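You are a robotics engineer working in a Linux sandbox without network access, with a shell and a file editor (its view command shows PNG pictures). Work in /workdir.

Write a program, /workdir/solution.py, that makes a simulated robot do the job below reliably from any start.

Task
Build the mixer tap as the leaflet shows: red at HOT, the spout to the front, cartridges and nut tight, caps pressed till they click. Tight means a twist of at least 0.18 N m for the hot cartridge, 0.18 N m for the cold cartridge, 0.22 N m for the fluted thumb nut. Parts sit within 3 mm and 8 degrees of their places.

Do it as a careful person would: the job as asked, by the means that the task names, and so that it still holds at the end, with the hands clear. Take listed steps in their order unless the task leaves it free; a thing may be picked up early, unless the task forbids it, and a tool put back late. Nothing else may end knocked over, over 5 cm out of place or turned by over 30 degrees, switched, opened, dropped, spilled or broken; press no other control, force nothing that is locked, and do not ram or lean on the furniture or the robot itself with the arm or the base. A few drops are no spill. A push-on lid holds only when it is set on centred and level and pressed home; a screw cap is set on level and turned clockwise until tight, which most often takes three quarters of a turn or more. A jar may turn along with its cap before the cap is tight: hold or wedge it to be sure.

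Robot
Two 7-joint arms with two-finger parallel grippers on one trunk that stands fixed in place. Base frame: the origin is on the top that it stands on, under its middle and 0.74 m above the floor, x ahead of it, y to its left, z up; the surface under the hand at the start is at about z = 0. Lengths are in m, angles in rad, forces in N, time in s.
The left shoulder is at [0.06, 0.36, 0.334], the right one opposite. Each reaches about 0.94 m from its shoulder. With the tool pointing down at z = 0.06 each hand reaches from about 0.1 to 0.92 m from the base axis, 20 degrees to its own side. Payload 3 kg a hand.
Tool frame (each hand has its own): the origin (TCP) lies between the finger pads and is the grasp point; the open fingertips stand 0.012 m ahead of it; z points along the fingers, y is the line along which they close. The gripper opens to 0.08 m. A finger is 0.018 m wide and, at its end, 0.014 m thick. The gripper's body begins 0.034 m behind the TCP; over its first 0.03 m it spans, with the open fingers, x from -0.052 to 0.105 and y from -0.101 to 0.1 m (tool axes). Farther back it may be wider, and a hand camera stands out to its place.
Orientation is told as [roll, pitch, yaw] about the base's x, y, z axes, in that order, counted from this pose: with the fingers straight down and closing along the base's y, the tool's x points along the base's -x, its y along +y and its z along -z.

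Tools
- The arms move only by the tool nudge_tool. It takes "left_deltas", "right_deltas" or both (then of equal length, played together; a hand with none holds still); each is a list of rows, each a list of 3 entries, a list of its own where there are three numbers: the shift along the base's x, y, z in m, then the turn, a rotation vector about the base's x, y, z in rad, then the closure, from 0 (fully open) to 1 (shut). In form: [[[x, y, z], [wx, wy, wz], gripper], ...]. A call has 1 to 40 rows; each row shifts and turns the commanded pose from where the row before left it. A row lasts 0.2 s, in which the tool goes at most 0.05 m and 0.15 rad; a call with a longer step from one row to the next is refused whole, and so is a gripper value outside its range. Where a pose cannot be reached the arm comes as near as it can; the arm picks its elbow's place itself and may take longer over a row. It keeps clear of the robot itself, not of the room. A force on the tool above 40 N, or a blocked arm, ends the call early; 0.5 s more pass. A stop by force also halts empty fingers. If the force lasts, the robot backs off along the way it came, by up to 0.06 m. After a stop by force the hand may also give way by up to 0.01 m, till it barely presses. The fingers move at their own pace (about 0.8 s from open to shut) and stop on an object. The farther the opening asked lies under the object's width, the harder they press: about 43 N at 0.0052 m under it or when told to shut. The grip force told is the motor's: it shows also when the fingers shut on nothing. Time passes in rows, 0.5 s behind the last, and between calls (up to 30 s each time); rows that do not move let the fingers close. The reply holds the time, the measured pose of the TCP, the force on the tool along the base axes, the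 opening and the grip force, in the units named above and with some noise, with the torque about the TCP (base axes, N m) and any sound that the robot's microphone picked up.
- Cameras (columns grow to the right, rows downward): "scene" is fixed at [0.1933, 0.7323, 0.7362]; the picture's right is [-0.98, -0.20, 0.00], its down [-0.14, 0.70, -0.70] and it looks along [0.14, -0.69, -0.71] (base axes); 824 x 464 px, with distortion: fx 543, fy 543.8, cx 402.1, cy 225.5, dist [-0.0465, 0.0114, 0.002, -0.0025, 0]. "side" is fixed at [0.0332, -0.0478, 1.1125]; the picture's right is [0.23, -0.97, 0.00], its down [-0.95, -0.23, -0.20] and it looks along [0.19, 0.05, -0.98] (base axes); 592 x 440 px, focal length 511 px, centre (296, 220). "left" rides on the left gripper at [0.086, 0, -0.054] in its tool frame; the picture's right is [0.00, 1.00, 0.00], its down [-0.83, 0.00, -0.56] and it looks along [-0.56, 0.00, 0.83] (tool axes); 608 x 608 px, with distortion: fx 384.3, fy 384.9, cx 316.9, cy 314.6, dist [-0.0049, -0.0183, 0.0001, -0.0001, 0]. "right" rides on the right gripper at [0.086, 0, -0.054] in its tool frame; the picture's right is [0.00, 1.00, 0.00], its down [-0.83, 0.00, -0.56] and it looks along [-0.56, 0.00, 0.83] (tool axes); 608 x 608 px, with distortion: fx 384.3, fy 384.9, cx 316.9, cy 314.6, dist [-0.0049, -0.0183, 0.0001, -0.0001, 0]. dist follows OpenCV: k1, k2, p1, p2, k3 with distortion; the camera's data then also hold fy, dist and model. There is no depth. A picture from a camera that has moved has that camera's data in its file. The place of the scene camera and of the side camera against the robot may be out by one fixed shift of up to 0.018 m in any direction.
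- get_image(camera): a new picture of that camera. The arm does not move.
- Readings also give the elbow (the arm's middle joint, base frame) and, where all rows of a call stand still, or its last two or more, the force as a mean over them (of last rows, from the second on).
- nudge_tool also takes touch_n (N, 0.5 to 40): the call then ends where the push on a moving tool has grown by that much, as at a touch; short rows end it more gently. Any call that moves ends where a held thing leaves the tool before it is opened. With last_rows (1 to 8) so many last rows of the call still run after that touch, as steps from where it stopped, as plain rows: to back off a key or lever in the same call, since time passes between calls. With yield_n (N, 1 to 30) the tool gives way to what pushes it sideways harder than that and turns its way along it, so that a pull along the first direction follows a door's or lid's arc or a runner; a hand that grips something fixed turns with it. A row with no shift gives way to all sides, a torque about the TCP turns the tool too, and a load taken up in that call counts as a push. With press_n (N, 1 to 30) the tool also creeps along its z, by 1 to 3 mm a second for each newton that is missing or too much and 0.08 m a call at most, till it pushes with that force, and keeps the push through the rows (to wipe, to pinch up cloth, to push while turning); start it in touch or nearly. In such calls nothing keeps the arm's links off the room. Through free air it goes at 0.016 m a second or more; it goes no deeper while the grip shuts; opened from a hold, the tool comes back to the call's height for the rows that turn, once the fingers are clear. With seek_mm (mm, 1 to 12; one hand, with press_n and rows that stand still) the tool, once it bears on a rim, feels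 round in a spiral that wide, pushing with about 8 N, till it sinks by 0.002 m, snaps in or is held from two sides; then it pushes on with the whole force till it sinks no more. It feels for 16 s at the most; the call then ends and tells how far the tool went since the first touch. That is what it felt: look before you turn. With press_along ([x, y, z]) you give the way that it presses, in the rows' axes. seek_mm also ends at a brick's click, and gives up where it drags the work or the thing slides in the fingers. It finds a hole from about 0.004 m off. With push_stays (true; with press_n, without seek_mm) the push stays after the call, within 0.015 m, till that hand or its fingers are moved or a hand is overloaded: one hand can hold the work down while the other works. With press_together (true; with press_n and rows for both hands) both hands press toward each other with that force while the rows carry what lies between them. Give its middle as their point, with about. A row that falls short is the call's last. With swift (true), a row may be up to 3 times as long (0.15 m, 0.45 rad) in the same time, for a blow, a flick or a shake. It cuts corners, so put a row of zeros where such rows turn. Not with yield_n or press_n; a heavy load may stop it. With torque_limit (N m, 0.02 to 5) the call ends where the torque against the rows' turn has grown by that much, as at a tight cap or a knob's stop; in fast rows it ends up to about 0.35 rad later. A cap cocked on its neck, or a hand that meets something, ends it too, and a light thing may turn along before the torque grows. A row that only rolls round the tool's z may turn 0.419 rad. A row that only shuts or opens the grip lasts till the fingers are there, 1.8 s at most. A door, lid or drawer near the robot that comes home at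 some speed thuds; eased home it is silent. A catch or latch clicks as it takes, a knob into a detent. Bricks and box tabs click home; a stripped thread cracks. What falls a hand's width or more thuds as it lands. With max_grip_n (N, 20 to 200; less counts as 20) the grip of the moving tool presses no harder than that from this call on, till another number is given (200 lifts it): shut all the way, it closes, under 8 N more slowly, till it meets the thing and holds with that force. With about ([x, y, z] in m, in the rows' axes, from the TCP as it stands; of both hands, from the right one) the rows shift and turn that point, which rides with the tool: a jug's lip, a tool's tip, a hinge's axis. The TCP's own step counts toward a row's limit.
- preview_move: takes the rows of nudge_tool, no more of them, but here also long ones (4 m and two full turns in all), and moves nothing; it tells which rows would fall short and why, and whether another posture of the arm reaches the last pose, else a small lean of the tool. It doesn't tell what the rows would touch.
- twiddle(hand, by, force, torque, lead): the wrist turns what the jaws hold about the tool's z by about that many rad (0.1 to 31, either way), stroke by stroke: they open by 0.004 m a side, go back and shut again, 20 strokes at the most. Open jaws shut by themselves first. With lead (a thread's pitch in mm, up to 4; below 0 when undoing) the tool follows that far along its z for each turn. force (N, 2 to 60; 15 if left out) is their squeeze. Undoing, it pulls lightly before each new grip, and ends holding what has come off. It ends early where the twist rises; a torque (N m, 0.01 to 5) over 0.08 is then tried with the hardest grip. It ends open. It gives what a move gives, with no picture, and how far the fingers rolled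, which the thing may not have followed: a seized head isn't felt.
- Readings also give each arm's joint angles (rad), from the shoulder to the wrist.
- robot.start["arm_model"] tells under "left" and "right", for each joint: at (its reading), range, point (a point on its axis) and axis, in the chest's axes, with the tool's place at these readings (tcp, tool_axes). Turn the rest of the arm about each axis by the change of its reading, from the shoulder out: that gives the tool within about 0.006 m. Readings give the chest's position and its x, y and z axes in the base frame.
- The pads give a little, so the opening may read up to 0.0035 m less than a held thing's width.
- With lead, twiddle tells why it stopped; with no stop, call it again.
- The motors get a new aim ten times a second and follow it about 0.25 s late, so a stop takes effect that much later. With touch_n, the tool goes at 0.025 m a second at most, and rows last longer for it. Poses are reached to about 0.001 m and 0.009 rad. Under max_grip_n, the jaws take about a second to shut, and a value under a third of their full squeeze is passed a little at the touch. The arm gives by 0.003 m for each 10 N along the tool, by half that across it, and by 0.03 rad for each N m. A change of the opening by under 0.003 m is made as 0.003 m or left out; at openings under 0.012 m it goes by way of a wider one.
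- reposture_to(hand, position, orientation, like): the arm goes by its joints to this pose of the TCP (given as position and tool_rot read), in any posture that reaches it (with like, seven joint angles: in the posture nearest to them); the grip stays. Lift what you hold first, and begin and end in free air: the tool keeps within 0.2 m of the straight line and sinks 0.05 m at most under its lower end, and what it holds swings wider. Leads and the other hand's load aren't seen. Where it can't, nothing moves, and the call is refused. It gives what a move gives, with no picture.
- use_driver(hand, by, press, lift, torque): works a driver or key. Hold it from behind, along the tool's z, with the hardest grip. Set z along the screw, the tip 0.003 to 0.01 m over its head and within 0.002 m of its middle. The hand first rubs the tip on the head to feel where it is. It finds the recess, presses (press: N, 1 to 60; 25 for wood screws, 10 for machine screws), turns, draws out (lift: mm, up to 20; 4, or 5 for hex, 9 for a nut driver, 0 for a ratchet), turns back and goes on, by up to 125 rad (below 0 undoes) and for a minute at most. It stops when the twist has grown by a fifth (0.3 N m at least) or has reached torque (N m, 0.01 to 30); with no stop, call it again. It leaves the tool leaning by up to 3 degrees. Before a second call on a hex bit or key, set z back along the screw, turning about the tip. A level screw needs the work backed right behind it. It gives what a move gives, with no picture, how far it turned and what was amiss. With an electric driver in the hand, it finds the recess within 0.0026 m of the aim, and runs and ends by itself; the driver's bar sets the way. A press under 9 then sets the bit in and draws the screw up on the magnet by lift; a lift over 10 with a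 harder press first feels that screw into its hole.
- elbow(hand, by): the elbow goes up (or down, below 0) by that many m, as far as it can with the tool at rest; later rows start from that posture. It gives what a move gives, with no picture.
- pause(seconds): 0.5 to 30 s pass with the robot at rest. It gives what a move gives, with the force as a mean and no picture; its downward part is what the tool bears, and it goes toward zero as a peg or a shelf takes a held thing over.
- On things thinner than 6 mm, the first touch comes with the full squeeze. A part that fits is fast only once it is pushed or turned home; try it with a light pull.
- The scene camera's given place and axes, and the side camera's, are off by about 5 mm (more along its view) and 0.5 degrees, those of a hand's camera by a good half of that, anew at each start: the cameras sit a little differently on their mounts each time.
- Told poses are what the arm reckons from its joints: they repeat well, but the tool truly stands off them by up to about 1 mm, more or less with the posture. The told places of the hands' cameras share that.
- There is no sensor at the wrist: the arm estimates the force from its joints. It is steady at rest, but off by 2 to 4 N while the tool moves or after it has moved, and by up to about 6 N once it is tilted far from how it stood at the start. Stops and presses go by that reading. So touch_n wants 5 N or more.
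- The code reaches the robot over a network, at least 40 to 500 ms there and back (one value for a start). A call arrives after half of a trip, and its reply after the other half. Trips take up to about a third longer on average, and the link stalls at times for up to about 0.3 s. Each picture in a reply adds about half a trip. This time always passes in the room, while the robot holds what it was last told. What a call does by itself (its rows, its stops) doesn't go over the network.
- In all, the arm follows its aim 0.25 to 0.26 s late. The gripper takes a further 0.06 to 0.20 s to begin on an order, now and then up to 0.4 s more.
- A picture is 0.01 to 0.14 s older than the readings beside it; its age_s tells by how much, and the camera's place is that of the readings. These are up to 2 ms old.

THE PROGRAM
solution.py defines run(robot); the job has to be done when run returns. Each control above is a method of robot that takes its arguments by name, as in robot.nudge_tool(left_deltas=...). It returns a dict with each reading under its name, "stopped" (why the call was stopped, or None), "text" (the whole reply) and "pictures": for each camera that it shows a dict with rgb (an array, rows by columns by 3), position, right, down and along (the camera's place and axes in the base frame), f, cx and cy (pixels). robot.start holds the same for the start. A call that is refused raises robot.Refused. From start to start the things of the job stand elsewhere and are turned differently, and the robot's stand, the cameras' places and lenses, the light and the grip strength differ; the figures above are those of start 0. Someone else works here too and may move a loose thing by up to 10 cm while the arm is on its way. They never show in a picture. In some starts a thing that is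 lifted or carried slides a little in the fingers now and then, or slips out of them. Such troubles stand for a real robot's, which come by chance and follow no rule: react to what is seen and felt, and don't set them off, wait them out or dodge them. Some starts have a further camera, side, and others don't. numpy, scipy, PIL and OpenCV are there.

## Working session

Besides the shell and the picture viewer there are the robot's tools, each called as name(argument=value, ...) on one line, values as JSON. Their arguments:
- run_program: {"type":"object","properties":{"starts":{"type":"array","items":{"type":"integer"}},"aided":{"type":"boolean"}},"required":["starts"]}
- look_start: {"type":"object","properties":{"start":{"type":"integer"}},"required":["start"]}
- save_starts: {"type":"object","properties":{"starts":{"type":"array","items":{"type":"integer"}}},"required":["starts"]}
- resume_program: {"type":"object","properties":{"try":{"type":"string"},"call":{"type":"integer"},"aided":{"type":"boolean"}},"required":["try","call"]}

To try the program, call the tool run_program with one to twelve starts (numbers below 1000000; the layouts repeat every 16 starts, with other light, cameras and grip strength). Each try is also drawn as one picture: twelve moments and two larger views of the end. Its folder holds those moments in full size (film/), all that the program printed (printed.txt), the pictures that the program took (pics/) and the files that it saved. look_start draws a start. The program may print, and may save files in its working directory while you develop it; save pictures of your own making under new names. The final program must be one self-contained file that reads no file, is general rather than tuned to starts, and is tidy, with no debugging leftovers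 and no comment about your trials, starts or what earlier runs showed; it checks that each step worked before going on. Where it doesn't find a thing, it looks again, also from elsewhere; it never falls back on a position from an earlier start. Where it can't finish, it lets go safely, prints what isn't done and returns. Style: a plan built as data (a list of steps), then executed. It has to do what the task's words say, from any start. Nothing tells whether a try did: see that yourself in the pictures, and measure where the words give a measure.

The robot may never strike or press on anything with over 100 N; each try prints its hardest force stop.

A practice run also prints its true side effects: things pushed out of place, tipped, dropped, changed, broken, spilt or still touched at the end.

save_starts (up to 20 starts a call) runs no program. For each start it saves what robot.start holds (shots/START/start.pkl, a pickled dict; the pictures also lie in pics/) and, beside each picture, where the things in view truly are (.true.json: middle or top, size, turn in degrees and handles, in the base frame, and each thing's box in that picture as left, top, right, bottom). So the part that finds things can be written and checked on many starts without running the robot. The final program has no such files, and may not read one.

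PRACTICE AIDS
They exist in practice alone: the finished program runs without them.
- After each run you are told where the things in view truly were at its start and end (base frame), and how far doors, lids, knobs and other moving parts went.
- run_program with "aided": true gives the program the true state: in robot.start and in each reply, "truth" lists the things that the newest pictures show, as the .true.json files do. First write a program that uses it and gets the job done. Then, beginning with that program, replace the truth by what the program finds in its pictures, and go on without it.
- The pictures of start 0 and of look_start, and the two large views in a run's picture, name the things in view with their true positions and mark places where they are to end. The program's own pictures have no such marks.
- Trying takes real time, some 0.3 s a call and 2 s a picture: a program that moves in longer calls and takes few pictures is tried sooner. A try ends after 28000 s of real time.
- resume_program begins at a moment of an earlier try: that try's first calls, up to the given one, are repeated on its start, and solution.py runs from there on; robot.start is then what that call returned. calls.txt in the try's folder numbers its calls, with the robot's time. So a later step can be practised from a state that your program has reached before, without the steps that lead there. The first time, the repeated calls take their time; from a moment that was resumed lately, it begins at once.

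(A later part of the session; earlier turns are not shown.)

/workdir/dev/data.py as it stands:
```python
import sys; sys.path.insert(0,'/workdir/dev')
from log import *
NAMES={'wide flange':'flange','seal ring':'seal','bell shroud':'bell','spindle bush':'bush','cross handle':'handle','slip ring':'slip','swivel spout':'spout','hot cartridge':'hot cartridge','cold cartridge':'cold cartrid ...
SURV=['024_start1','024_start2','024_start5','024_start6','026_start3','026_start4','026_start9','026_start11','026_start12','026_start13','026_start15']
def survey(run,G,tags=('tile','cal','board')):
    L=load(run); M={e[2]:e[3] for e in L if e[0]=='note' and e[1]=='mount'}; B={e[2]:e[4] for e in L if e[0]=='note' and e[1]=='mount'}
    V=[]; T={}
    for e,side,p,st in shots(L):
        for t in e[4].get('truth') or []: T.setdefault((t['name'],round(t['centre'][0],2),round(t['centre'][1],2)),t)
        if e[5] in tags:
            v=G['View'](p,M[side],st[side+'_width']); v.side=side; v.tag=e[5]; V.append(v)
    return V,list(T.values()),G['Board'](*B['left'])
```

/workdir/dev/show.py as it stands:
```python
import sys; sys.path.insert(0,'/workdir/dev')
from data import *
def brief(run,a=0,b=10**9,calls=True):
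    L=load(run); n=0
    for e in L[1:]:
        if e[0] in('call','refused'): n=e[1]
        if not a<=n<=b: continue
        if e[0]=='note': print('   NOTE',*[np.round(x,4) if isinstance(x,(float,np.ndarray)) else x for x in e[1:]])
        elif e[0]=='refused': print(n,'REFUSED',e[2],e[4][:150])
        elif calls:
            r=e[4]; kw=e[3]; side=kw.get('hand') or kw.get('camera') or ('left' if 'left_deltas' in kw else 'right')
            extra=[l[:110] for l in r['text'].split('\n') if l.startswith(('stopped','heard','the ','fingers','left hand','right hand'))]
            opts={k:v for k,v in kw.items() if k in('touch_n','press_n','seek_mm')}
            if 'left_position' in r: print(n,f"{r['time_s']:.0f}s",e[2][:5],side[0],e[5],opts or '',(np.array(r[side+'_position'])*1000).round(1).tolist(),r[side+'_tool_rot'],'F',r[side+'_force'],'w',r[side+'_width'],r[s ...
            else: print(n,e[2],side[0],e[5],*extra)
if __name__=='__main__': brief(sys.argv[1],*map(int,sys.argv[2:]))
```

run_program(starts=[0,3,4], aided=true)

```text
start 0: the program ran to its end; ended at 941 s after 434 calls; force stops 0; side effects: none; picture: runs/028_start0/film.png
truly, at the start (base frame, m): wide flange middle [0.416, 0.374, 0.005], turned -162.0 degrees; seal ring middle [0.239, 0.346, 0.027], turned -62.0 degrees; bell shroud middle [0.419, 0.202, 0.022], turned -146.0 degrees; spindle bush middle [0.091, 0.0, 0.006], turned 59.0 degrees; cross handle middle [0.122, 0.138, 0.007], turned 32.0 degrees; slip ring middle [0.289, 0.251, 0.027], turned -62.0 degrees; wide flange middle [0.325, -0.433, 0.005], turned 21.0 degrees; seal ring middle [0.17, -0.241, 0.027], turned -76.0 degrees; bell shroud middle [0.27, -0.125, 0.022], turned -177.0 degrees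; spindle bush middle [0.291, -0.217, 0.006], turned -59.0 degrees; cross handle middle [0.456, 0.099, 0.007], turned -169.0 degrees; slip ring middle [0.196, -0.346, 0.027], turned -76.0 degrees; swivel spout middle [0.258, 0.068, 0.023], turned -168.0 degrees; hot cartridge middle [0.264, 0.299, 0.034], turned -62.0 degrees; index cap middle [0.46, 0.308, 0.006], turned -88.0 degrees; cold cartridge middle [0.183, -0.293, 0.034], turned -76.0 degrees
truly, at the end (base frame, m): wide flange middle [0.37, 0.047, 0.029], turned -132.0 degrees; seal ring middle [0.37, 0.047, 0.049], turned 61.0 degrees; bell shroud middle [0.37, 0.047, 0.056], turned 115.0 degrees; spindle bush middle [0.37, -0.108, 0.083], turned 20.0 degrees; cross handle middle [0.095, 0.071, 0.007], turned 35.0 degrees; slip ring middle [0.289, 0.251, 0.027], turned -62.0 degrees; wide flange middle [0.37, -0.108, 0.029], turned 82.0 degrees; seal ring middle [0.369, -0.108, 0.049], turned -179.0 degrees; bell shroud middle [0.369, -0.109, 0.056], turned 87.0 degrees; spindle bush middle [0.37, 0.048, 0.083], turned -179.0 degrees; cross handle middle [0.456, 0.099, 0.007], turned -169.0 degrees; slip ring middle [0.196, -0.346, 0.027], turned -76.0 degrees; swivel spout middle [0.258, 0.068, 0.023], turned -168.0 degrees; hot cartridge middle [0.37, 0.048, 0.069], turned 4.0 degrees; index cap middle [0.46, 0.308, 0.006], turned -88.0 degrees; cold cartridge middle [0.37, -0.108, 0.069], turned -155.0 degrees
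While trying to set the flange on the hot seat: the flange slipped out of the left hand.
While trying to set the handle on the hot seat: the jaws did not close on the handle as they should.
While trying to set the handle on the hot seat: the handle is not where it was.
While trying to set the handle on the hot seat: the jaws did not close on the handle as they should.
While trying to set the handle on the hot seat: the jaws did not close on the handle as they should.
While trying to set the handle on the hot seat: the jaws did not close on the handle as they should.
While trying to set the handle on the hot seat: the jaws did not close on the handle as they should.
While trying to set the handle on the hot seat: the jaws did not close on the handle as they should.
While trying to set the handle on the hot seat: the jaws did not close on the handle as they should.
Not done: set the handle on the hot seat; press the part on the hot seat home; set the handle on the cold seat; press the part on the cold seat home; set the red cap on the hot seat; press the part on the hot seat home; set the blue cap on the cold seat; press the part on the cold seat home; set the slip ring on the middle seat; set the spout on the middle seat; set the slip ring on the middle seat; set the nut on the middle seat; tighten the part on the middle seat.
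t 940.6
real 789 cpu 77

start 3: the program ran to its end; ended at 879 s after 395 calls; force stops 3, the hardest at 43 N; side effects: none; picture: runs/028_start3/film.png
truly, at the start (base frame, m): wide flange middle [0.185, 0.187, 0.005], turned 76.0 degrees; seal ring middle [0.313, 0.402, 0.027], turned -110.0 degrees; bell shroud middle [0.388, 0.514, 0.022], turned -179.0 degrees; spindle bush middle [0.476, 0.382, 0.006], turned -124.0 degrees; cross handle middle [0.071, 0.174, 0.007], turned -68.0 degrees; slip ring middle [0.276, 0.301, 0.027], turned -110.0 degrees; wide flange middle [0.496, -0.331, 0.005], turned -117.0 degrees; seal ring middle [0.144, -0.079, 0.027], turned -106.0 degrees; bell shroud middle [0.487, -0.15, 0.022], turned -134.0 degrees; spindle bush middle [0.17, 0.012, 0.006], turned 124.0 degrees; cross handle middle [0.241, -0.387, 0.007], turned 109.0 degrees; slip ring middle [0.114, -0.183, 0.027], turned -106.0 degrees; swivel spout middle [0.273, 0.155, 0.023], turned -10.0 degrees; hot cartridge middle [0.294, 0.352, 0.034], turned -110.0 degrees; index cap middle [0.537, 0.289, 0.006], turned -66.0 degrees; cold cartridge middle [0.129, -0.131, 0.034], turned -106.0 degrees
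truly, at the end (base frame, m): wide flange middle [0.369, 0.148, 0.029], turned -44.0 degrees; seal ring middle [0.37, 0.148, 0.049], turned -80.0 degrees; bell shroud middle [0.37, -0.009, 0.056], turned 61.0 degrees; spindle bush middle [0.37, -0.008, 0.083], turned -2.0 degrees; cross handle middle [0.072, 0.172, 0.007], turned -74.0 degrees; slip ring middle [0.276, 0.301, 0.027], turned -110.0 degrees; wide flange middle [0.37, -0.008, 0.029], turned -39.0 degrees; seal ring middle [0.37, -0.009, 0.049], turned 180.0 degrees; bell shroud middle [0.37, 0.149, 0.056], turned -114.0 degrees; spindle bush middle [0.37, 0.148, 0.083], turned 162.0 degrees; cross handle middle [0.241, -0.387, 0.007], turned 109.0 degrees; slip ring middle [0.114, -0.183, 0.027], turned -106.0 degrees; swivel spout middle [0.273, 0.155, 0.023], turned -10.0 degrees; hot cartridge middle [0.37, 0.148, 0.069], turned 2.0 degrees; index cap middle [0.537, 0.289, 0.006], turned -66.0 degrees; cold cartridge middle [0.37, -0.008, 0.069], turned -57.0 degrees
While trying to set the handle on the hot seat: the jaws did not close on the handle as they should.
While trying to set the handle on the hot seat: the right arm finds no clear way.
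While trying to set the handle on the hot seat: the jaws did not close on the handle as they should.
While trying to set the handle on the hot seat: the jaws did not close on the handle as they should.
While trying to set the handle on the hot seat: the jaws did not close on the handle as they should.
While trying to set the handle on the hot seat: the jaws did not close on the handle as they should.
While trying to set the handle on the hot seat: the jaws did not close on the handle as they should.
While trying to set the handle on the hot seat: the jaws did not close on the handle as they should.
Not done: set the handle on the hot seat; press the part on the hot seat home; set the handle on the cold seat; press the part on the cold seat home; set the red cap on the hot seat; press the part on the hot seat home; set the blue cap on the cold seat; press the part on the cold seat home; set the slip ring on the middle seat; set the spout on the middle seat; set the slip ring on the middle seat; set the nut on the middle seat; tighten the part on the middle seat.
t 879.1
real 756 cpu 61

start 4: the program ran to its end; ended at 871 s after 451 calls; force stops 0; side effects: mx bell0 is still touched; picture: runs/028_start4/film.png
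truly, at the start (base frame, m): wide flange middle [0.468, 0.189, 0.005], turned -57.0 degrees; seal ring middle [0.296, 0.247, 0.027], turned -111.0 degrees; bell shroud middle [0.546, 0.327, 0.022], turned -167.0 degrees; spindle bush middle [0.377, 0.143, 0.006], turned 14.0 degrees; cross handle middle [0.106, 0.161, 0.007], turned 90.0 degrees; slip ring middle [0.258, 0.146, 0.027], turned -111.0 degrees; wide flange middle [0.527, -0.059, 0.005], turned 75.0 degrees; seal ring middle [0.284, -0.31, 0.027], turned -107.0 degrees; bell shroud middle [0.127, -0.237, 0.022], turned 49.0 degrees; spindle bush middle [0.411, -0.342, 0.006], turned 165.0 degrees; cross handle middle [0.427, -0.235, 0.007], turned 5.0 degrees; slip ring middle [0.252, -0.413, 0.027], turned -107.0 degrees; swivel spout middle [0.205, -0.076, 0.023], turned -102.0 degrees; hot cartridge middle [0.277, 0.197, 0.034], turned -111.0 degrees; index cap middle [0.377, 0.302, 0.006], turned -60.0 degrees; cold cartridge middle [0.268, -0.361, 0.034], turned -107.0 degrees
truly, at the end (base frame, m): wide flange middle [0.37, 0.049, 0.029], turned 61.0 degrees; seal ring middle [0.369, 0.026, 0.038], turned -29.0 degrees; bell shroud middle [0.427, 0.46, 0.636], turned 150.0 degrees; spindle bush middle [0.377, 0.143, 0.006], turned 14.0 degrees; cross handle middle [0.106, 0.161, 0.007], turned 90.0 degrees; slip ring middle [0.258, 0.146, 0.027], turned -111.0 degrees; wide flange middle [0.37, -0.109, 0.029], turned 15.0 degrees; seal ring middle [0.37, -0.108, 0.049], turned 141.0 degrees; bell shroud middle [0.127, -0.237, 0.022], turned 49.0 degrees; spindle bush middle [0.411, -0.342, 0.006], turned 165.0 degrees; cross handle middle [0.427, -0.235, 0.007], turned 5.0 degrees;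 slip ring middle [0.252, -0.413, 0.027], turned -107.0 degrees; swivel spout middle [0.205, -0.076, 0.023], turned -102.0 degrees; hot cartridge middle [0.37, 0.048, 0.069], turned 177.0 degrees; index cap middle [0.377, 0.302, 0.006], turned -60.0 degrees; cold cartridge middle [0.37, -0.108, 0.069], turned -117.0 degrees
solution.py:394: RuntimeWarning: invalid value encountered in divide
  normals = ahead[:, ::-1] * [-1, 1] / norm(ahead, axis=1)[:, None]
While trying to set the bell on the hot seat: the bell did not go onto its place.
While trying to set the bell on the hot seat: the bell did not go onto its place.
While trying to set the bell on the hot seat: the bell did not go onto its place.
While trying to set the bell on the hot seat: the bell did not go onto its place.
While trying to set the bell on the hot seat: the bell did not go onto its place.
While trying to set the bell on the hot seat: the bell did not go onto its place.
While trying to set the bell on the hot seat: the bell did not go onto its place.
While trying to set the bell on the hot seat: the bell did not go onto its place.
Not done: set the bell on the hot seat; set the bell on the cold seat; set the bush on the hot seat; set the bush on the cold seat; set the handle on the hot seat; press the part on the hot seat home; set the handle on the cold seat; press the part on the cold seat home; set the red cap on the hot seat; press the part on the hot seat home; set the blue cap on the cold seat; press the part on the cold seat home; set the slip ring on the middle seat; set the spout on the middle seat; set the slip ring on the middle seat; set the nut on the middle seat; tighten the part on the middle seat.
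t 870.7
real 914 cpu 48
```

```bash
cd /workdir; python dev/show.py 028_start0 46 135 | cut -c1-230 | sed 's/np.float64//g; s/array//g' | grep -v "get_image\|preview_move"
```

```text
47 84s repos r tile  [511.9, -166.2, 289.4] [0.003, 0.501, 0.414] F [-1.7, 1.2, -0.7] w 0.0801 0.1
   NOTE step set the flange on the hot seat
   NOTE plan flange left {'at': ([0.417, 0.373, 0.014]), 'yaw': (-0.2617993877991494), 'lean': 0} 0.072 0.0017 False
49 97s repos r tile  [394.4, -541.7, 654.3] [0.0, 0.002, -0.499] F [-1.9, 1.4, -0.4] w 0.0801 0.0
50 98s nudge l tile  [426.1, 459.2, 653.6] [0.002, 0.002, 0.265] F [1.2, 0.5, 0.0] w 0.072 0.0
51 101s repos l tile  [416.6, 373.0, 160.1] [0.0, -0.002, -0.263] F [1.5, 1.7, 0.5] w 0.072 0.0
53 105s nudge l tile {'touch_n': 8} [416.0, 373.0, 68.9] [0.0, 0.0, -0.262] F [1.1, 0.9, 1.1] w 0.072 0.0
   NOTE pre flange [0.417 0.373 0.   ] 0.0 [0.417 0.374 0.   ] 0.0 0.5785 0.9512
55 107s nudge l pre flange  [416.3, 373.2, 44.3] [0.0, 0.0, -0.262] F [0.7, -0.2, 0.9] w 0.072 0.0
56 109s nudge l pre flange {'touch_n': 6} [416.0, 373.7, 13.5] [0.0, 0.0, -0.262] F [-0.5, 1.0, -0.3] w 0.072 0.1
57 111s nudge l pre flange  [415.9, 373.7, 13.6] [0.0, 0.0, -0.262] F [-0.6, 1.1, -0.2] w 0.051 43.1
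   NOTE grip flange {'kind': 'flange', 'foot': ([0.   , 0.   , 0.014]), 'lean': 0, 'twist': (0.2617993877991494)} [-0.001  0.     0.014] {'kind': 'flange', 'foot': ([-0.   , -0.   ,  0.014]), 'lean': 
59 113s nudge l grip flange  [415.5, 373.9, 68.4] [0.0, -0.004, -0.263] F [0.6, 1.5, -2.8] w 0.0297 0.0 stopped in row 3 (left hand): the held thing left the tool; the commanded pose is now the measured one
   NOTE trouble set the flange on the hot seat the flange slipped out of the left hand
60 114s nudge l grip flange  [415.6, 373.9, 68.2] [0.0, -0.002, -0.263] F [0.6, 1.5, -2.8] w 0.0381 0.0
61 117s nudge l grip flange  [416.2, 374.1, 159.5] [0.0, -0.002, -0.263] F [0.2, -0.4, -1.1] w 0.0381 0.1
62 119s repos l tile  [427.3, 382.6, 269.3] [0.002, 0.501, 0.643] F [0.2, -0.1, -1.4] w 0.0381 0.2
64 121s repos l tile  [433.2, 362.8, 209.3] [-0.002, 0.501, -0.562] F [-0.2, 0.1, 0.9] w 0.0381 0.0
   NOTE plan flange left {'at': ([0.414, 0.372, 0.014]), 'yaw': (-1.308996938995747), 'lean': 0} 0.072 0.0017 False
66 126s nudge l tile  [433.2, 363.0, 209.4] [-0.002, 0.501, -0.56] F [-0.2, 0.1, 0.9] w 0.072 0.0
67 128s repos l tile  [414.7, 372.2, 159.8] [0.002, -0.002, -1.305] F [1.0, -0.4, -0.6] w 0.072 0.0
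69 132s nudge l tile {'touch_n': 8} [414.2, 372.5, 68.2] [0.0, 0.0, -1.305] F [0.8, 0.7, 0.9] w 0.072 0.0
   NOTE pre flange [0.414 0.372 0.   ] 0.0 [0.415 0.373 0.   ] 0.0 0.6074 0.96
71 134s nudge l pre flange  [415.7, 373.5, 43.7] [0.0, -0.002, -1.305] F [0.6, -0.4, -0.7] w 0.072 0.1
72 136s nudge l pre flange {'touch_n': 6} [416.1, 373.6, 13.6] [0.002, -0.002, -1.304] F [0.2, -0.1, 0.8] w 0.072 0.0
73 138s nudge l pre flange  [416.0, 373.6, 13.6] [0.002, 0.0, -1.305] F [0.3, -0.1, 0.9] w 0.0498 42.9
   NOTE grip flange {'kind': 'flange', 'foot': ([0.   , 0.   , 0.014]), 'lean': 0, 'twist': (1.308996938995747)} [-0.    -0.001  0.014] {'kind': 'flange', 'foot': ([ 0.001, -0.   ,  0.014]), 'lean': (
75 140s nudge l grip flange  [415.7, 373.3, 68.2] [0.0, 0.0, -1.305] F [0.7, 1.6, -2.9] w 0.0498 42.9
76 141s nudge l grip flange  [414.1, 372.7, 159.6] [0.0, 0.0, -1.304] F [0.5, 1.0, -0.6] w 0.0498 42.9
77 144s repos l grip flange  [369.7, 45.9, 159.7] [0.004, 0.002, -0.948] F [0.5, 1.8, -0.9] w 0.0498 42.8
79 146s nudge l grip flange  [370.3, 46.5, 75.5] [0.004, 0.0, -0.948] F [0.6, 0.9, 0.8] w 0.0498 42.7
   NOTE hover flange {'kind': 'flange', 'foot': ([ 0.001, -0.   ,  0.014]), 'lean': (0.0), 'twist': (1.308996938995747)} {'kind': 'flange', 'foot': ([ 0.   , -0.   ,  0.014]), 'lean': (0.0),
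81 147s nudge l hover flange  [370.1, 46.5, 68.4] [0.004, 0.0, -0.948] F [-0.1, 1.1, -0.1] w 0.0498 42.6
82 151s nudge l insert flange {'touch_n': 6} [370.4, 46.4, 37.6] [0.002, 0.002, -0.948] F [0.1, 1.9, 2.7] w 0.0498 42.7
   NOTE in flange 0.024 0.024
83 152s nudge l insert flange  [370.1, 46.4, 36.5] [0.002, 0.002, -0.948] F [0.4, 0.7, 1.5] w 0.0597 0.1
84 154s nudge l insert flange  [369.7, 47.0, 79.9] [0.001, 0.0, -0.949] F [0.8, 0.4, -1.2] w 0.0597 0.1
86 155s nudge l done flange  [369.9, 47.1, 159.1] [0.002, 0.0, -0.947] F [1.0, 0.8, -0.8] w 0.0597 0.0
   NOTE done flange [0.369 0.047 0.024] [0.369 0.047 0.025] 0.0 0.2535
   NOTE step set the flange on the cold seat
   NOTE plan flange right {'at': ([ 0.324, -0.431,  0.015]), 'yaw': (-0.2617993877991494), 'lean': 0.2} 0.072 0.6514 False
87 163s repos l done flange  [426.9, 459.0, 653.7] [-0.005, 0.0, 0.262] F [0.5, 0.9, -0.4] w 0.0597 0.1
88 164s nudge r done flange  [394.2, -541.8, 654.4] [0.0, 0.003, -0.498] F [-2.2, 1.1, -0.3] w 0.072 0.0
89 167s repos r done flange  [323.8, -430.9, 160.1] [0.005, 0.197, -0.258] F [-1.7, 1.0, -1.6] w 0.072 0.1
91 171s nudge r done flange {'touch_n': 8} [323.8, -431.2, 70.5] [0.005, 0.199, -0.258] F [-2.7, 0.8, 0.9] w 0.072 0.1
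   NOTE pre flange [ 0.324 -0.431  0.   ] 0.0 [ 0.326 -0.432  0.   ] 0.0 0.5494 0.96
93 173s nudge r pre flange  [325.2, -433.3, 45.8] [0.005, 0.199, -0.258] F [-2.4, 0.1, -1.6] w 0.072 0.1
94 175s nudge r pre flange {'touch_n': 6} [326.0, -433.1, 16.3] [0.005, 0.197, -0.258] F [-1.6, 1.0, -2.0] w 0.072 0.1
95 177s nudge r pre flange  [325.7, -433.1, 16.2] [0.003, 0.201, -0.26] F [-0.7, 0.8, -1.6] w 0.0504 42.9
   NOTE grip flange {'kind': 'flange', 'foot': ([-0.003,  0.   ,  0.015]), 'lean': 0.2, 'twist': (0.2617993877991494)} [-0.003  0.001  0.016] {'kind': 'flange', 'foot': ([-0.004,  0.001,  0.016]), 'lean': np.fl
97 178s nudge r grip flange  [325.1, -432.6, 71.2] [0.003, 0.201, -0.26] F [-3.2, 1.7, -1.2] w 0.0504 42.5
98 180s nudge r grip flange  [323.5, -431.1, 160.8] [0.003, 0.202, -0.26] F [-2.1, 0.1, -2.4] w 0.0504 43.6
99 182s repos r grip flange  [369.4, -108.3, 160.3] [0.0, 0.2, 0.794] F [-1.3, -0.1, -0.6] w 0.0504 42.6
101 184s nudge r grip flange  [369.4, -108.8, 79.0] [0.0, 0.199, 0.794] F [-2.1, 0.4, -1.3] w 0.0504 43.1
   NOTE hover flange {'kind': 'flange', 'foot': ([-0.004,  0.001,  0.016]), 'lean': (0.2), 'twist': (0.2617993877991494)} {'kind': 'flange', 'foot': ([-0.004,  0.001,  0.016]), 'lean': (0.2)
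103 186s nudge r hover flange  [369.4, -108.7, 71.9] [0.0, 0.2, 0.794] F [-1.4, 0.1, -0.9] w 0.0504 42.8
104 189s nudge r insert flange {'touch_n': 6} [370.0, -107.5, 50.8] [0.0, 0.199, 0.794] F [0.9, 3.7, -2.4] w 0.0501 42.0 stopped in row 13 (right hand): the force on the tool changed by as much as was asked; the commanded pose now
105 191s nudge r insert flange {'touch_n': 9} [369.7, -107.7, 40.9] [0.0, 0.197, 0.794] F [-0.6, 4.1, 0.0] w 0.0504 42.3
   NOTE in flange 0.0247 0.024
106 192s nudge r insert flange  [368.9, -109.0, 39.5] [0.0, 0.199, 0.794] F [-0.9, 1.1, -1.0] w 0.0603 0.2
107 194s nudge r insert flange  [369.3, -108.5, 80.4] [0.0, 0.197, 0.794] F [-1.5, 0.8, -2.6] w 0.0603 0.1
109 195s nudge r done flange  [369.3, -109.3, 160.0] [0.0, 0.195, 0.794] F [-1.4, 0.1, -0.6] w 0.0603 0.1
   NOTE done flange [ 0.369 -0.107  0.024] [ 0.369 -0.107  0.028] 0.0 0.2641
   NOTE step set the seal on the hot seat
   NOTE plan seal right {'at': ([0.242, 0.345, 0.039]), 'yaw': (-0.5759586531581284), 'lean': 0.5} 0.0504 2.9112 False
110 202s nudge r done flange  [369.2, -109.0, 159.7] [0.0, 0.197, 0.794] F [-1.5, 0.3, -0.6] w 0.0504 0.1
111 206s repos r done flange  [261.2, 423.0, 159.5] [-0.002, 0.496, -0.573] F [-1.4, 0.9, -2.8] w 0.0504 0.2
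113 211s nudge r done flange {'touch_n': 8} [241.1, 345.1, 95.0] [0.0, 0.497, -0.58] F [-2.8, 2.0, -3.3] w 0.0504 0.1
   NOTE pre seal [0.241 0.345 0.024] 2.042 [0.238 0.346 0.024] 2.042 0.4316 0.96
115 213s nudge r pre seal  [238.5, 345.8, 69.5] [0.0, 0.497, -0.577] F [-2.2, 1.8, -1.9] w 0.0504 0.1
116 215s nudge r pre seal {'touch_n': 6} [238.4, 346.4, 39.4] [0.0, 0.497, -0.58] F [-2.2, 1.4, -1.7] w 0.0504 0.0
117 217s nudge r pre seal  [238.3, 346.3, 39.3] [0.0, 0.497, -0.58] F [-2.4, 1.5, -2.0] w 0.0294 5.6
   NOTE grip seal {'kind': 'seal', 'foot': ([-0.007,  0.   ,  0.013]), 'lean': 0.5, 'twist': (2.617993877991494)} [-0.007 -0.     0.013] {'kind': 'seal', 'foot': ([-0.008,  0.001,  0.013]), 'lean': (0
119 218s nudge r grip seal  [238.2, 345.8, 93.6] [-0.002, 0.496, -0.58] F [-2.6, 1.8, -3.2] w 0.0294 5.9
120 220s nudge r grip seal  [261.7, 422.9, 159.4] [0.0, 0.499, -0.578] F [-3.1, 1.2, -2.9] w 0.0294 5.0
121 224s repos r grip seal  [369.8, 47.3, 160.8] [-0.002, 0.497, 1.58] F [-0.4, 0.7, 0.1] w 0.0294 5.2
123 226s nudge r grip seal  [370.0, 47.3, 77.7] [-0.002, 0.497, 1.578] F [-1.1, -0.7, 0.9] w 0.0294 6.2
   NOTE hover seal {'kind': 'seal', 'foot': ([-0.008,  0.001,  0.013]), 'lean': (0.5), 'twist': (2.617993877991494)} {'kind': 'seal', 'foot': ([-0.011,  0.001,  0.017]), 'lean': (0.384375), 
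125 227s nudge r hover seal  [369.9, 44.8, 76.1] [-0.004, 0.387, 1.578] F [-0.3, -0.8, -0.6] w 0.0294 5.1
126 228s nudge r insert seal {'touch_n': 6} [370.1, 44.7, 65.6] [-0.002, 0.387, 1.578] F [-1.3, -0.9, 0.7] w 0.0294 5.9
   NOTE in seal 0.0454 0.046
127 230s nudge r insert seal  [370.1, 44.7, 65.7] [-0.002, 0.387, 1.578] F [-1.2, -0.8, 0.9] w 0.0384 0.1
128 231s nudge r insert seal  [370.0, 44.6, 101.0] [-0.004, 0.387, 1.579] F [-1.3, 0.4, -0.9] w 0.0384 0.1
130 233s nudge r done seal  [369.5, 47.0, 160.3] [-0.002, 0.386, 1.579] F [-0.2, -0.7, 0.2] w 0.0384 0.1
   NOTE done seal [0.369 0.049 0.046] [0.369 0.049 0.046] 0.0 0.3756
   NOTE step set the seal on the cold seat
   NOTE plan seal right {'at': ([ 0.173, -0.238,  0.039]), 'yaw': (1.0471975511965976), 'lean': 0.95} 0.0504 0.0778 False
131 239s nudge r done seal  [369.6, 47.3, 159.9] [-0.002, 0.387, 1.578] F [0.0, -0.6, 0.1] w 0.0504 0.1
132 241s repos r done seal  [173.4, -237.9, 160.1] [-0.003, 0.95, 1.045] F [-0.8, 2.3, -0.7] w 0.0504 0.1
134 245s nudge r done seal {'touch_n': 8} [173.4, -237.8, 94.0] [-0.003, 0.951, 1.045] F [-1.1, 0.7, 0.0] w 0.0504 0.3
   NOTE pre seal [ 0.171 -0.242  0.024] 1.8326 [ 0.17  -0.241  0.024] 1.8326 0.3587 0.96
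```

```bash
cd /workdir && ls && wc -l src/* && cat dev/mk.sh && cat src/00_head* src/10_geom*
```

```text
__pycache__
dev
pics
runs
shots
solution.py
src
start0
tmp
   48 src/00_head.py
  146 src/10_geom.py
  221 src/20_view.py
  220 src/30_parts.py
   59 src/35_edges.py
  140 src/40_room.py
  241 src/50_arm.py
  142 src/60_grasp.py
  394 src/70_job.py
   54 src/80_plan.py
 1665 total
#!/bin/bash
cd /workdir; cat src/00_head.py dev/spy.py $(ls src/*.py | tail -n +2) > solution.py; python -m py_compile solution.py && wc -l solution.py
"""Builds the mixer tap on its board, part by part, in the leaflet's order."""
import re
from dataclasses import dataclass, field, replace
from functools import cached_property, lru_cache
from itertools import chain, product
from typing import Callable

import cv2
import numpy as np
from numpy.linalg import norm
from scipy.ndimage import maximum_filter
from scipy.optimize import least_squares
from scipy.spatial.transform import Rotation

MM = 0.001
UP = np.array([0.0, 0.0, 1.0])
FINGERS_DOWN = np.diag([-1.0, 1.0, -1.0])

# The robot
JOINT_MARGINS = np.array([0.3, 0.3, 0.3, 0.15, 0.3, 0.2, 0.4])
LINK_RADIUS = 0.065
FULL_OPENING = 0.08
CAMERA_AT = np.array([0.086, 0.0, -0.054])
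CAMERA_ALONG = np.array([-0.5625, 0.0, 0.8268])
TRAVEL_HEIGHT = 0.16
LOOK_HEIGHT = 0.055
LEANS = (0, 0.2, 0.35, 0.5, 0.65, 0.8, 0.95)

# The board, in its own frame: x away from the robot, y toward HOT
LABEL_AT = (-39 * MM, 78 * MM, 14.1 * MM)
LABEL_HALF = (6.95 * MM, 21.93 * MM)
SEATS = {'hot': (0.0, 78 * MM), 'cold': (0.0, -78 * MM), 'middle': (0.0, 0.0)}
SEAT_PROFILES = {'hot': ((15, 45.4), (10.8, 50.4)), 'cold': ((15, 45.4), (10.8, 50.4)),
                 'middle': ((17, 40), (8.8, 82), (4, 93.6))}  # radius and top of each step, in mm
BOARD_HALF = (55 * MM, 136 * MM)
RACK_TOP = 18 * MM
LEAFLET_SLOPE = np.radians(60)
LEAFLET_TOP = 0.275


class Trouble(Exception):
    """A step did not go as it should; it may be tried again."""


class Dropped(Trouble):
    """A part has left the hand."""


# ---------------------------------------------------------------- geometry

def turn(axis, angle):
    """Rotation matrices about a unit axis, one for each angle."""
    k = np.cross(np.eye(3), axis)
    angle = np.asarray(angle, float)[..., None, None]
    return np.eye(3) + np.sin(angle) * k + (1 - np.cos(angle)) * (k @ k)


def apply(rotation, vector):
    return (rotation @ np.asarray(vector)[..., None])[..., 0]


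def wrap(angle, period=2 * np.pi):
    return (angle + period / 2) % period - period / 2


def heading(angle):
    return np.stack([np.cos(angle), np.sin(angle)], -1)


def bearing(vector):
    return float(np.arctan2(vector[1], vector[0]))


def point(xy, z):
    return np.array([xy[0], xy[1], z], float)


def grid(*axes):
    """All combinations of the axes' values, one to a row."""
    return np.stack(np.meshgrid(*axes, indexing='ij'), -1).reshape(-1, len(axes))


def span(reach, step):
    count = int(round(reach / step))
    return np.arange(-count, count + 1) * step


def attitude(yaw, lean=0.0):
    """The tool's axes. A lean tips the hand's body away from its camera, with the jaws level."""
    return turn(UP, yaw) @ turn([0, 1, 0], lean) @ FINGERS_DOWN


@dataclass(frozen=True)
class Pose:
    at: np.ndarray
    yaw: float
    lean: float = 0.0

    @property
    def axes(self):
        return attitude(self.yaw, self.lean)

    def moved(self, shift):
        return replace(self, at=self.at + shift)

    def level(self, z):
        return replace(self, at=point(self.at, z))


def angle_about(axis, u, v):
    return np.arctan2(np.cross(u, v) @ axis, np.sum(u * v, -1) - (u @ axis) * (v @ axis))


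def angles_for_dot(axis, u, v, wanted):
    """The two turns of u about the axis after which u.v has the wanted value."""
    middle = angle_about(axis, u, v)
    size = norm(np.cross(u, axis), axis=-1) * norm(np.cross(v, axis), axis=-1)
    cosine = (wanted - (u @ axis) * (v @ axis)) / (size + 1e-12)
    offset = np.arccos(np.where(abs(cosine) <= 1, cosine, np.nan))
    return middle - offset, middle + offset


class Chain:
    """Forward and inverse kinematics of one arm, in the base frame."""

    def __init__(self, model, chest, chest_axes):
        axes = np.array(chest_axes).T
        self.at = np.array(model['at'])
        self.low, self.high = np.array(model['range']).T
        self.points = np.array(model['point']) @ axes.T + chest
        self.axes = np.array(model['axis']) @ axes.T
        self.axes /= norm(self.axes, axis=1)[:, None]
        self.tcp = axes @ model['tcp'] + chest
        self.tool = Rotation.from_matrix(axes @ np.array(model['tool_axes']).T).as_matrix()
        self.shoulder = self.points[1]
        self.backward = np.ones(7)
        self.backward[4] = np.sign(self.axes[4] @ (self.points[3] - self.points[5]))
        self.backward[6] = np.sign(self.axes[6] @ (self.points[6] - self.tcp))

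    def forward(self, joints):
        """The tool's place and axes, and each joint's place and axis."""
        rotation = np.eye(3)
        place = self.points[0] + np.zeros(joints.shape[:-1] + (3,))
        places, axes = [], []
        for i, following in enumerate([*self.points[1:], self.tcp]):
            rotation = rotation @ turn(self.axes[i], joints[..., i] - self.at[i])
            places.append(place)
            axes.append(rotation @ self.axes[i])
            place = place + rotation @ (following - self.points[i])
        return place, rotation @ self.tool, np.stack(places, -2), np.stack(axes, -2)

    def inverse(self, pose, samples=160):
        """The postures that reach a pose, found by sweeping the last joint."""
        a, (_, shoulder, _, elbow, _, wrist, flange) = self.axes, self.points
        d7 = np.linspace(self.low[6], self.high[6], samples) - self.at[6]
        r7 = pose.axes @ self.tool.T
        r6 = r7 @ turn(a[6], -d7)
        back = shoulder - (pose.at + r7 @ (flange - self.tcp) + r6 @ (wrist - flange))
        upper, lower = shoulder - elbow, wrist - elbow
        found = []
        for d4 in angles_for_dot(a[3], lower, upper, (upper @ upper + lower @ lower - np.sum(back ** 2, -1)) / 2):
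            from_forearm = apply(turn(a[3], -d4), upper) - lower
            from_hand = apply(r6.swapaxes(1, 2), back)
            for d6 in angles_for_dot(a[5], from_hand, a[4], from_forearm @ a[4]):
                d5 = angle_about(a[4], apply(turn(a[5], d6), from_hand), from_forearm)
                r3 = r6 @ turn(a[5], -d6) @ turn(a[4], -d5) @ turn(a[3], -d4)
                for d2 in angles_for_dot(a[1], a[2], a[0], r3 @ a[2] @ a[0]):
                    d1 = angle_about(a[0], turn(a[1], d2) @ a[2], r3 @ a[2])
                    d3 = angle_about(a[2], a[3], turn(a[1], -d2) @ turn(a[0], -d1) @ r3 @ a[3])
                    found.append(np.stack([d1, d2, d3, d4, d5, d6, d7], -1))
        middle = (self.low + self.high) / 2
        joints = wrap(np.vstack(found) + self.at - middle) + middle
        return joints[np.all((joints > self.low) & (joints < self.high), 1)]

    def strain(self, joints):
        """How awkward postures are: twisted out of the arm's plane, or near the joints' ends."""
        margin = np.minimum(joints - self.low, self.high - joints)
        near_end = np.clip(1 - margin / JOINT_MARGINS, 0, None) ** 2
        twist = abs(joints[..., 2]) + 0.5 * abs(joints[..., 4])
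        return twist + 3 * near_end.sum(-1) + 3 * np.clip(0.6 - joints[..., 3], 0, None)

    def links(self, joints):
        """Centres of balls of LINK_RADIUS that enclose the arm from the shoulder to the hand."""
        _, _, p, a = self.forward(joints)
        p, a = np.moveaxis(p, -2, 0), np.moveaxis(a * self.backward[:, None], -2, 0)
        balls = [p[1] + side * a[1] for side in (-0.06, 0, 0.06)]
        balls += [p[1] + share * (p[2] - p[1]) for share in (0.3, 0.6, 0.85)]
        balls += [p[3] + side * a[3] for side in (-0.055, 0, 0.055)]
        balls += [p[5] + back * a[4] for back in (0.3, 0.22)]
        balls += [p[5] + back * a[4] + side * a[5] for back in (0.11, 0) for side in (-0.05, 0.05)]
        balls += [p[6] + along * a[6] for along in (0.085, 0.15)]
        return np.stack(balls, -2)
```

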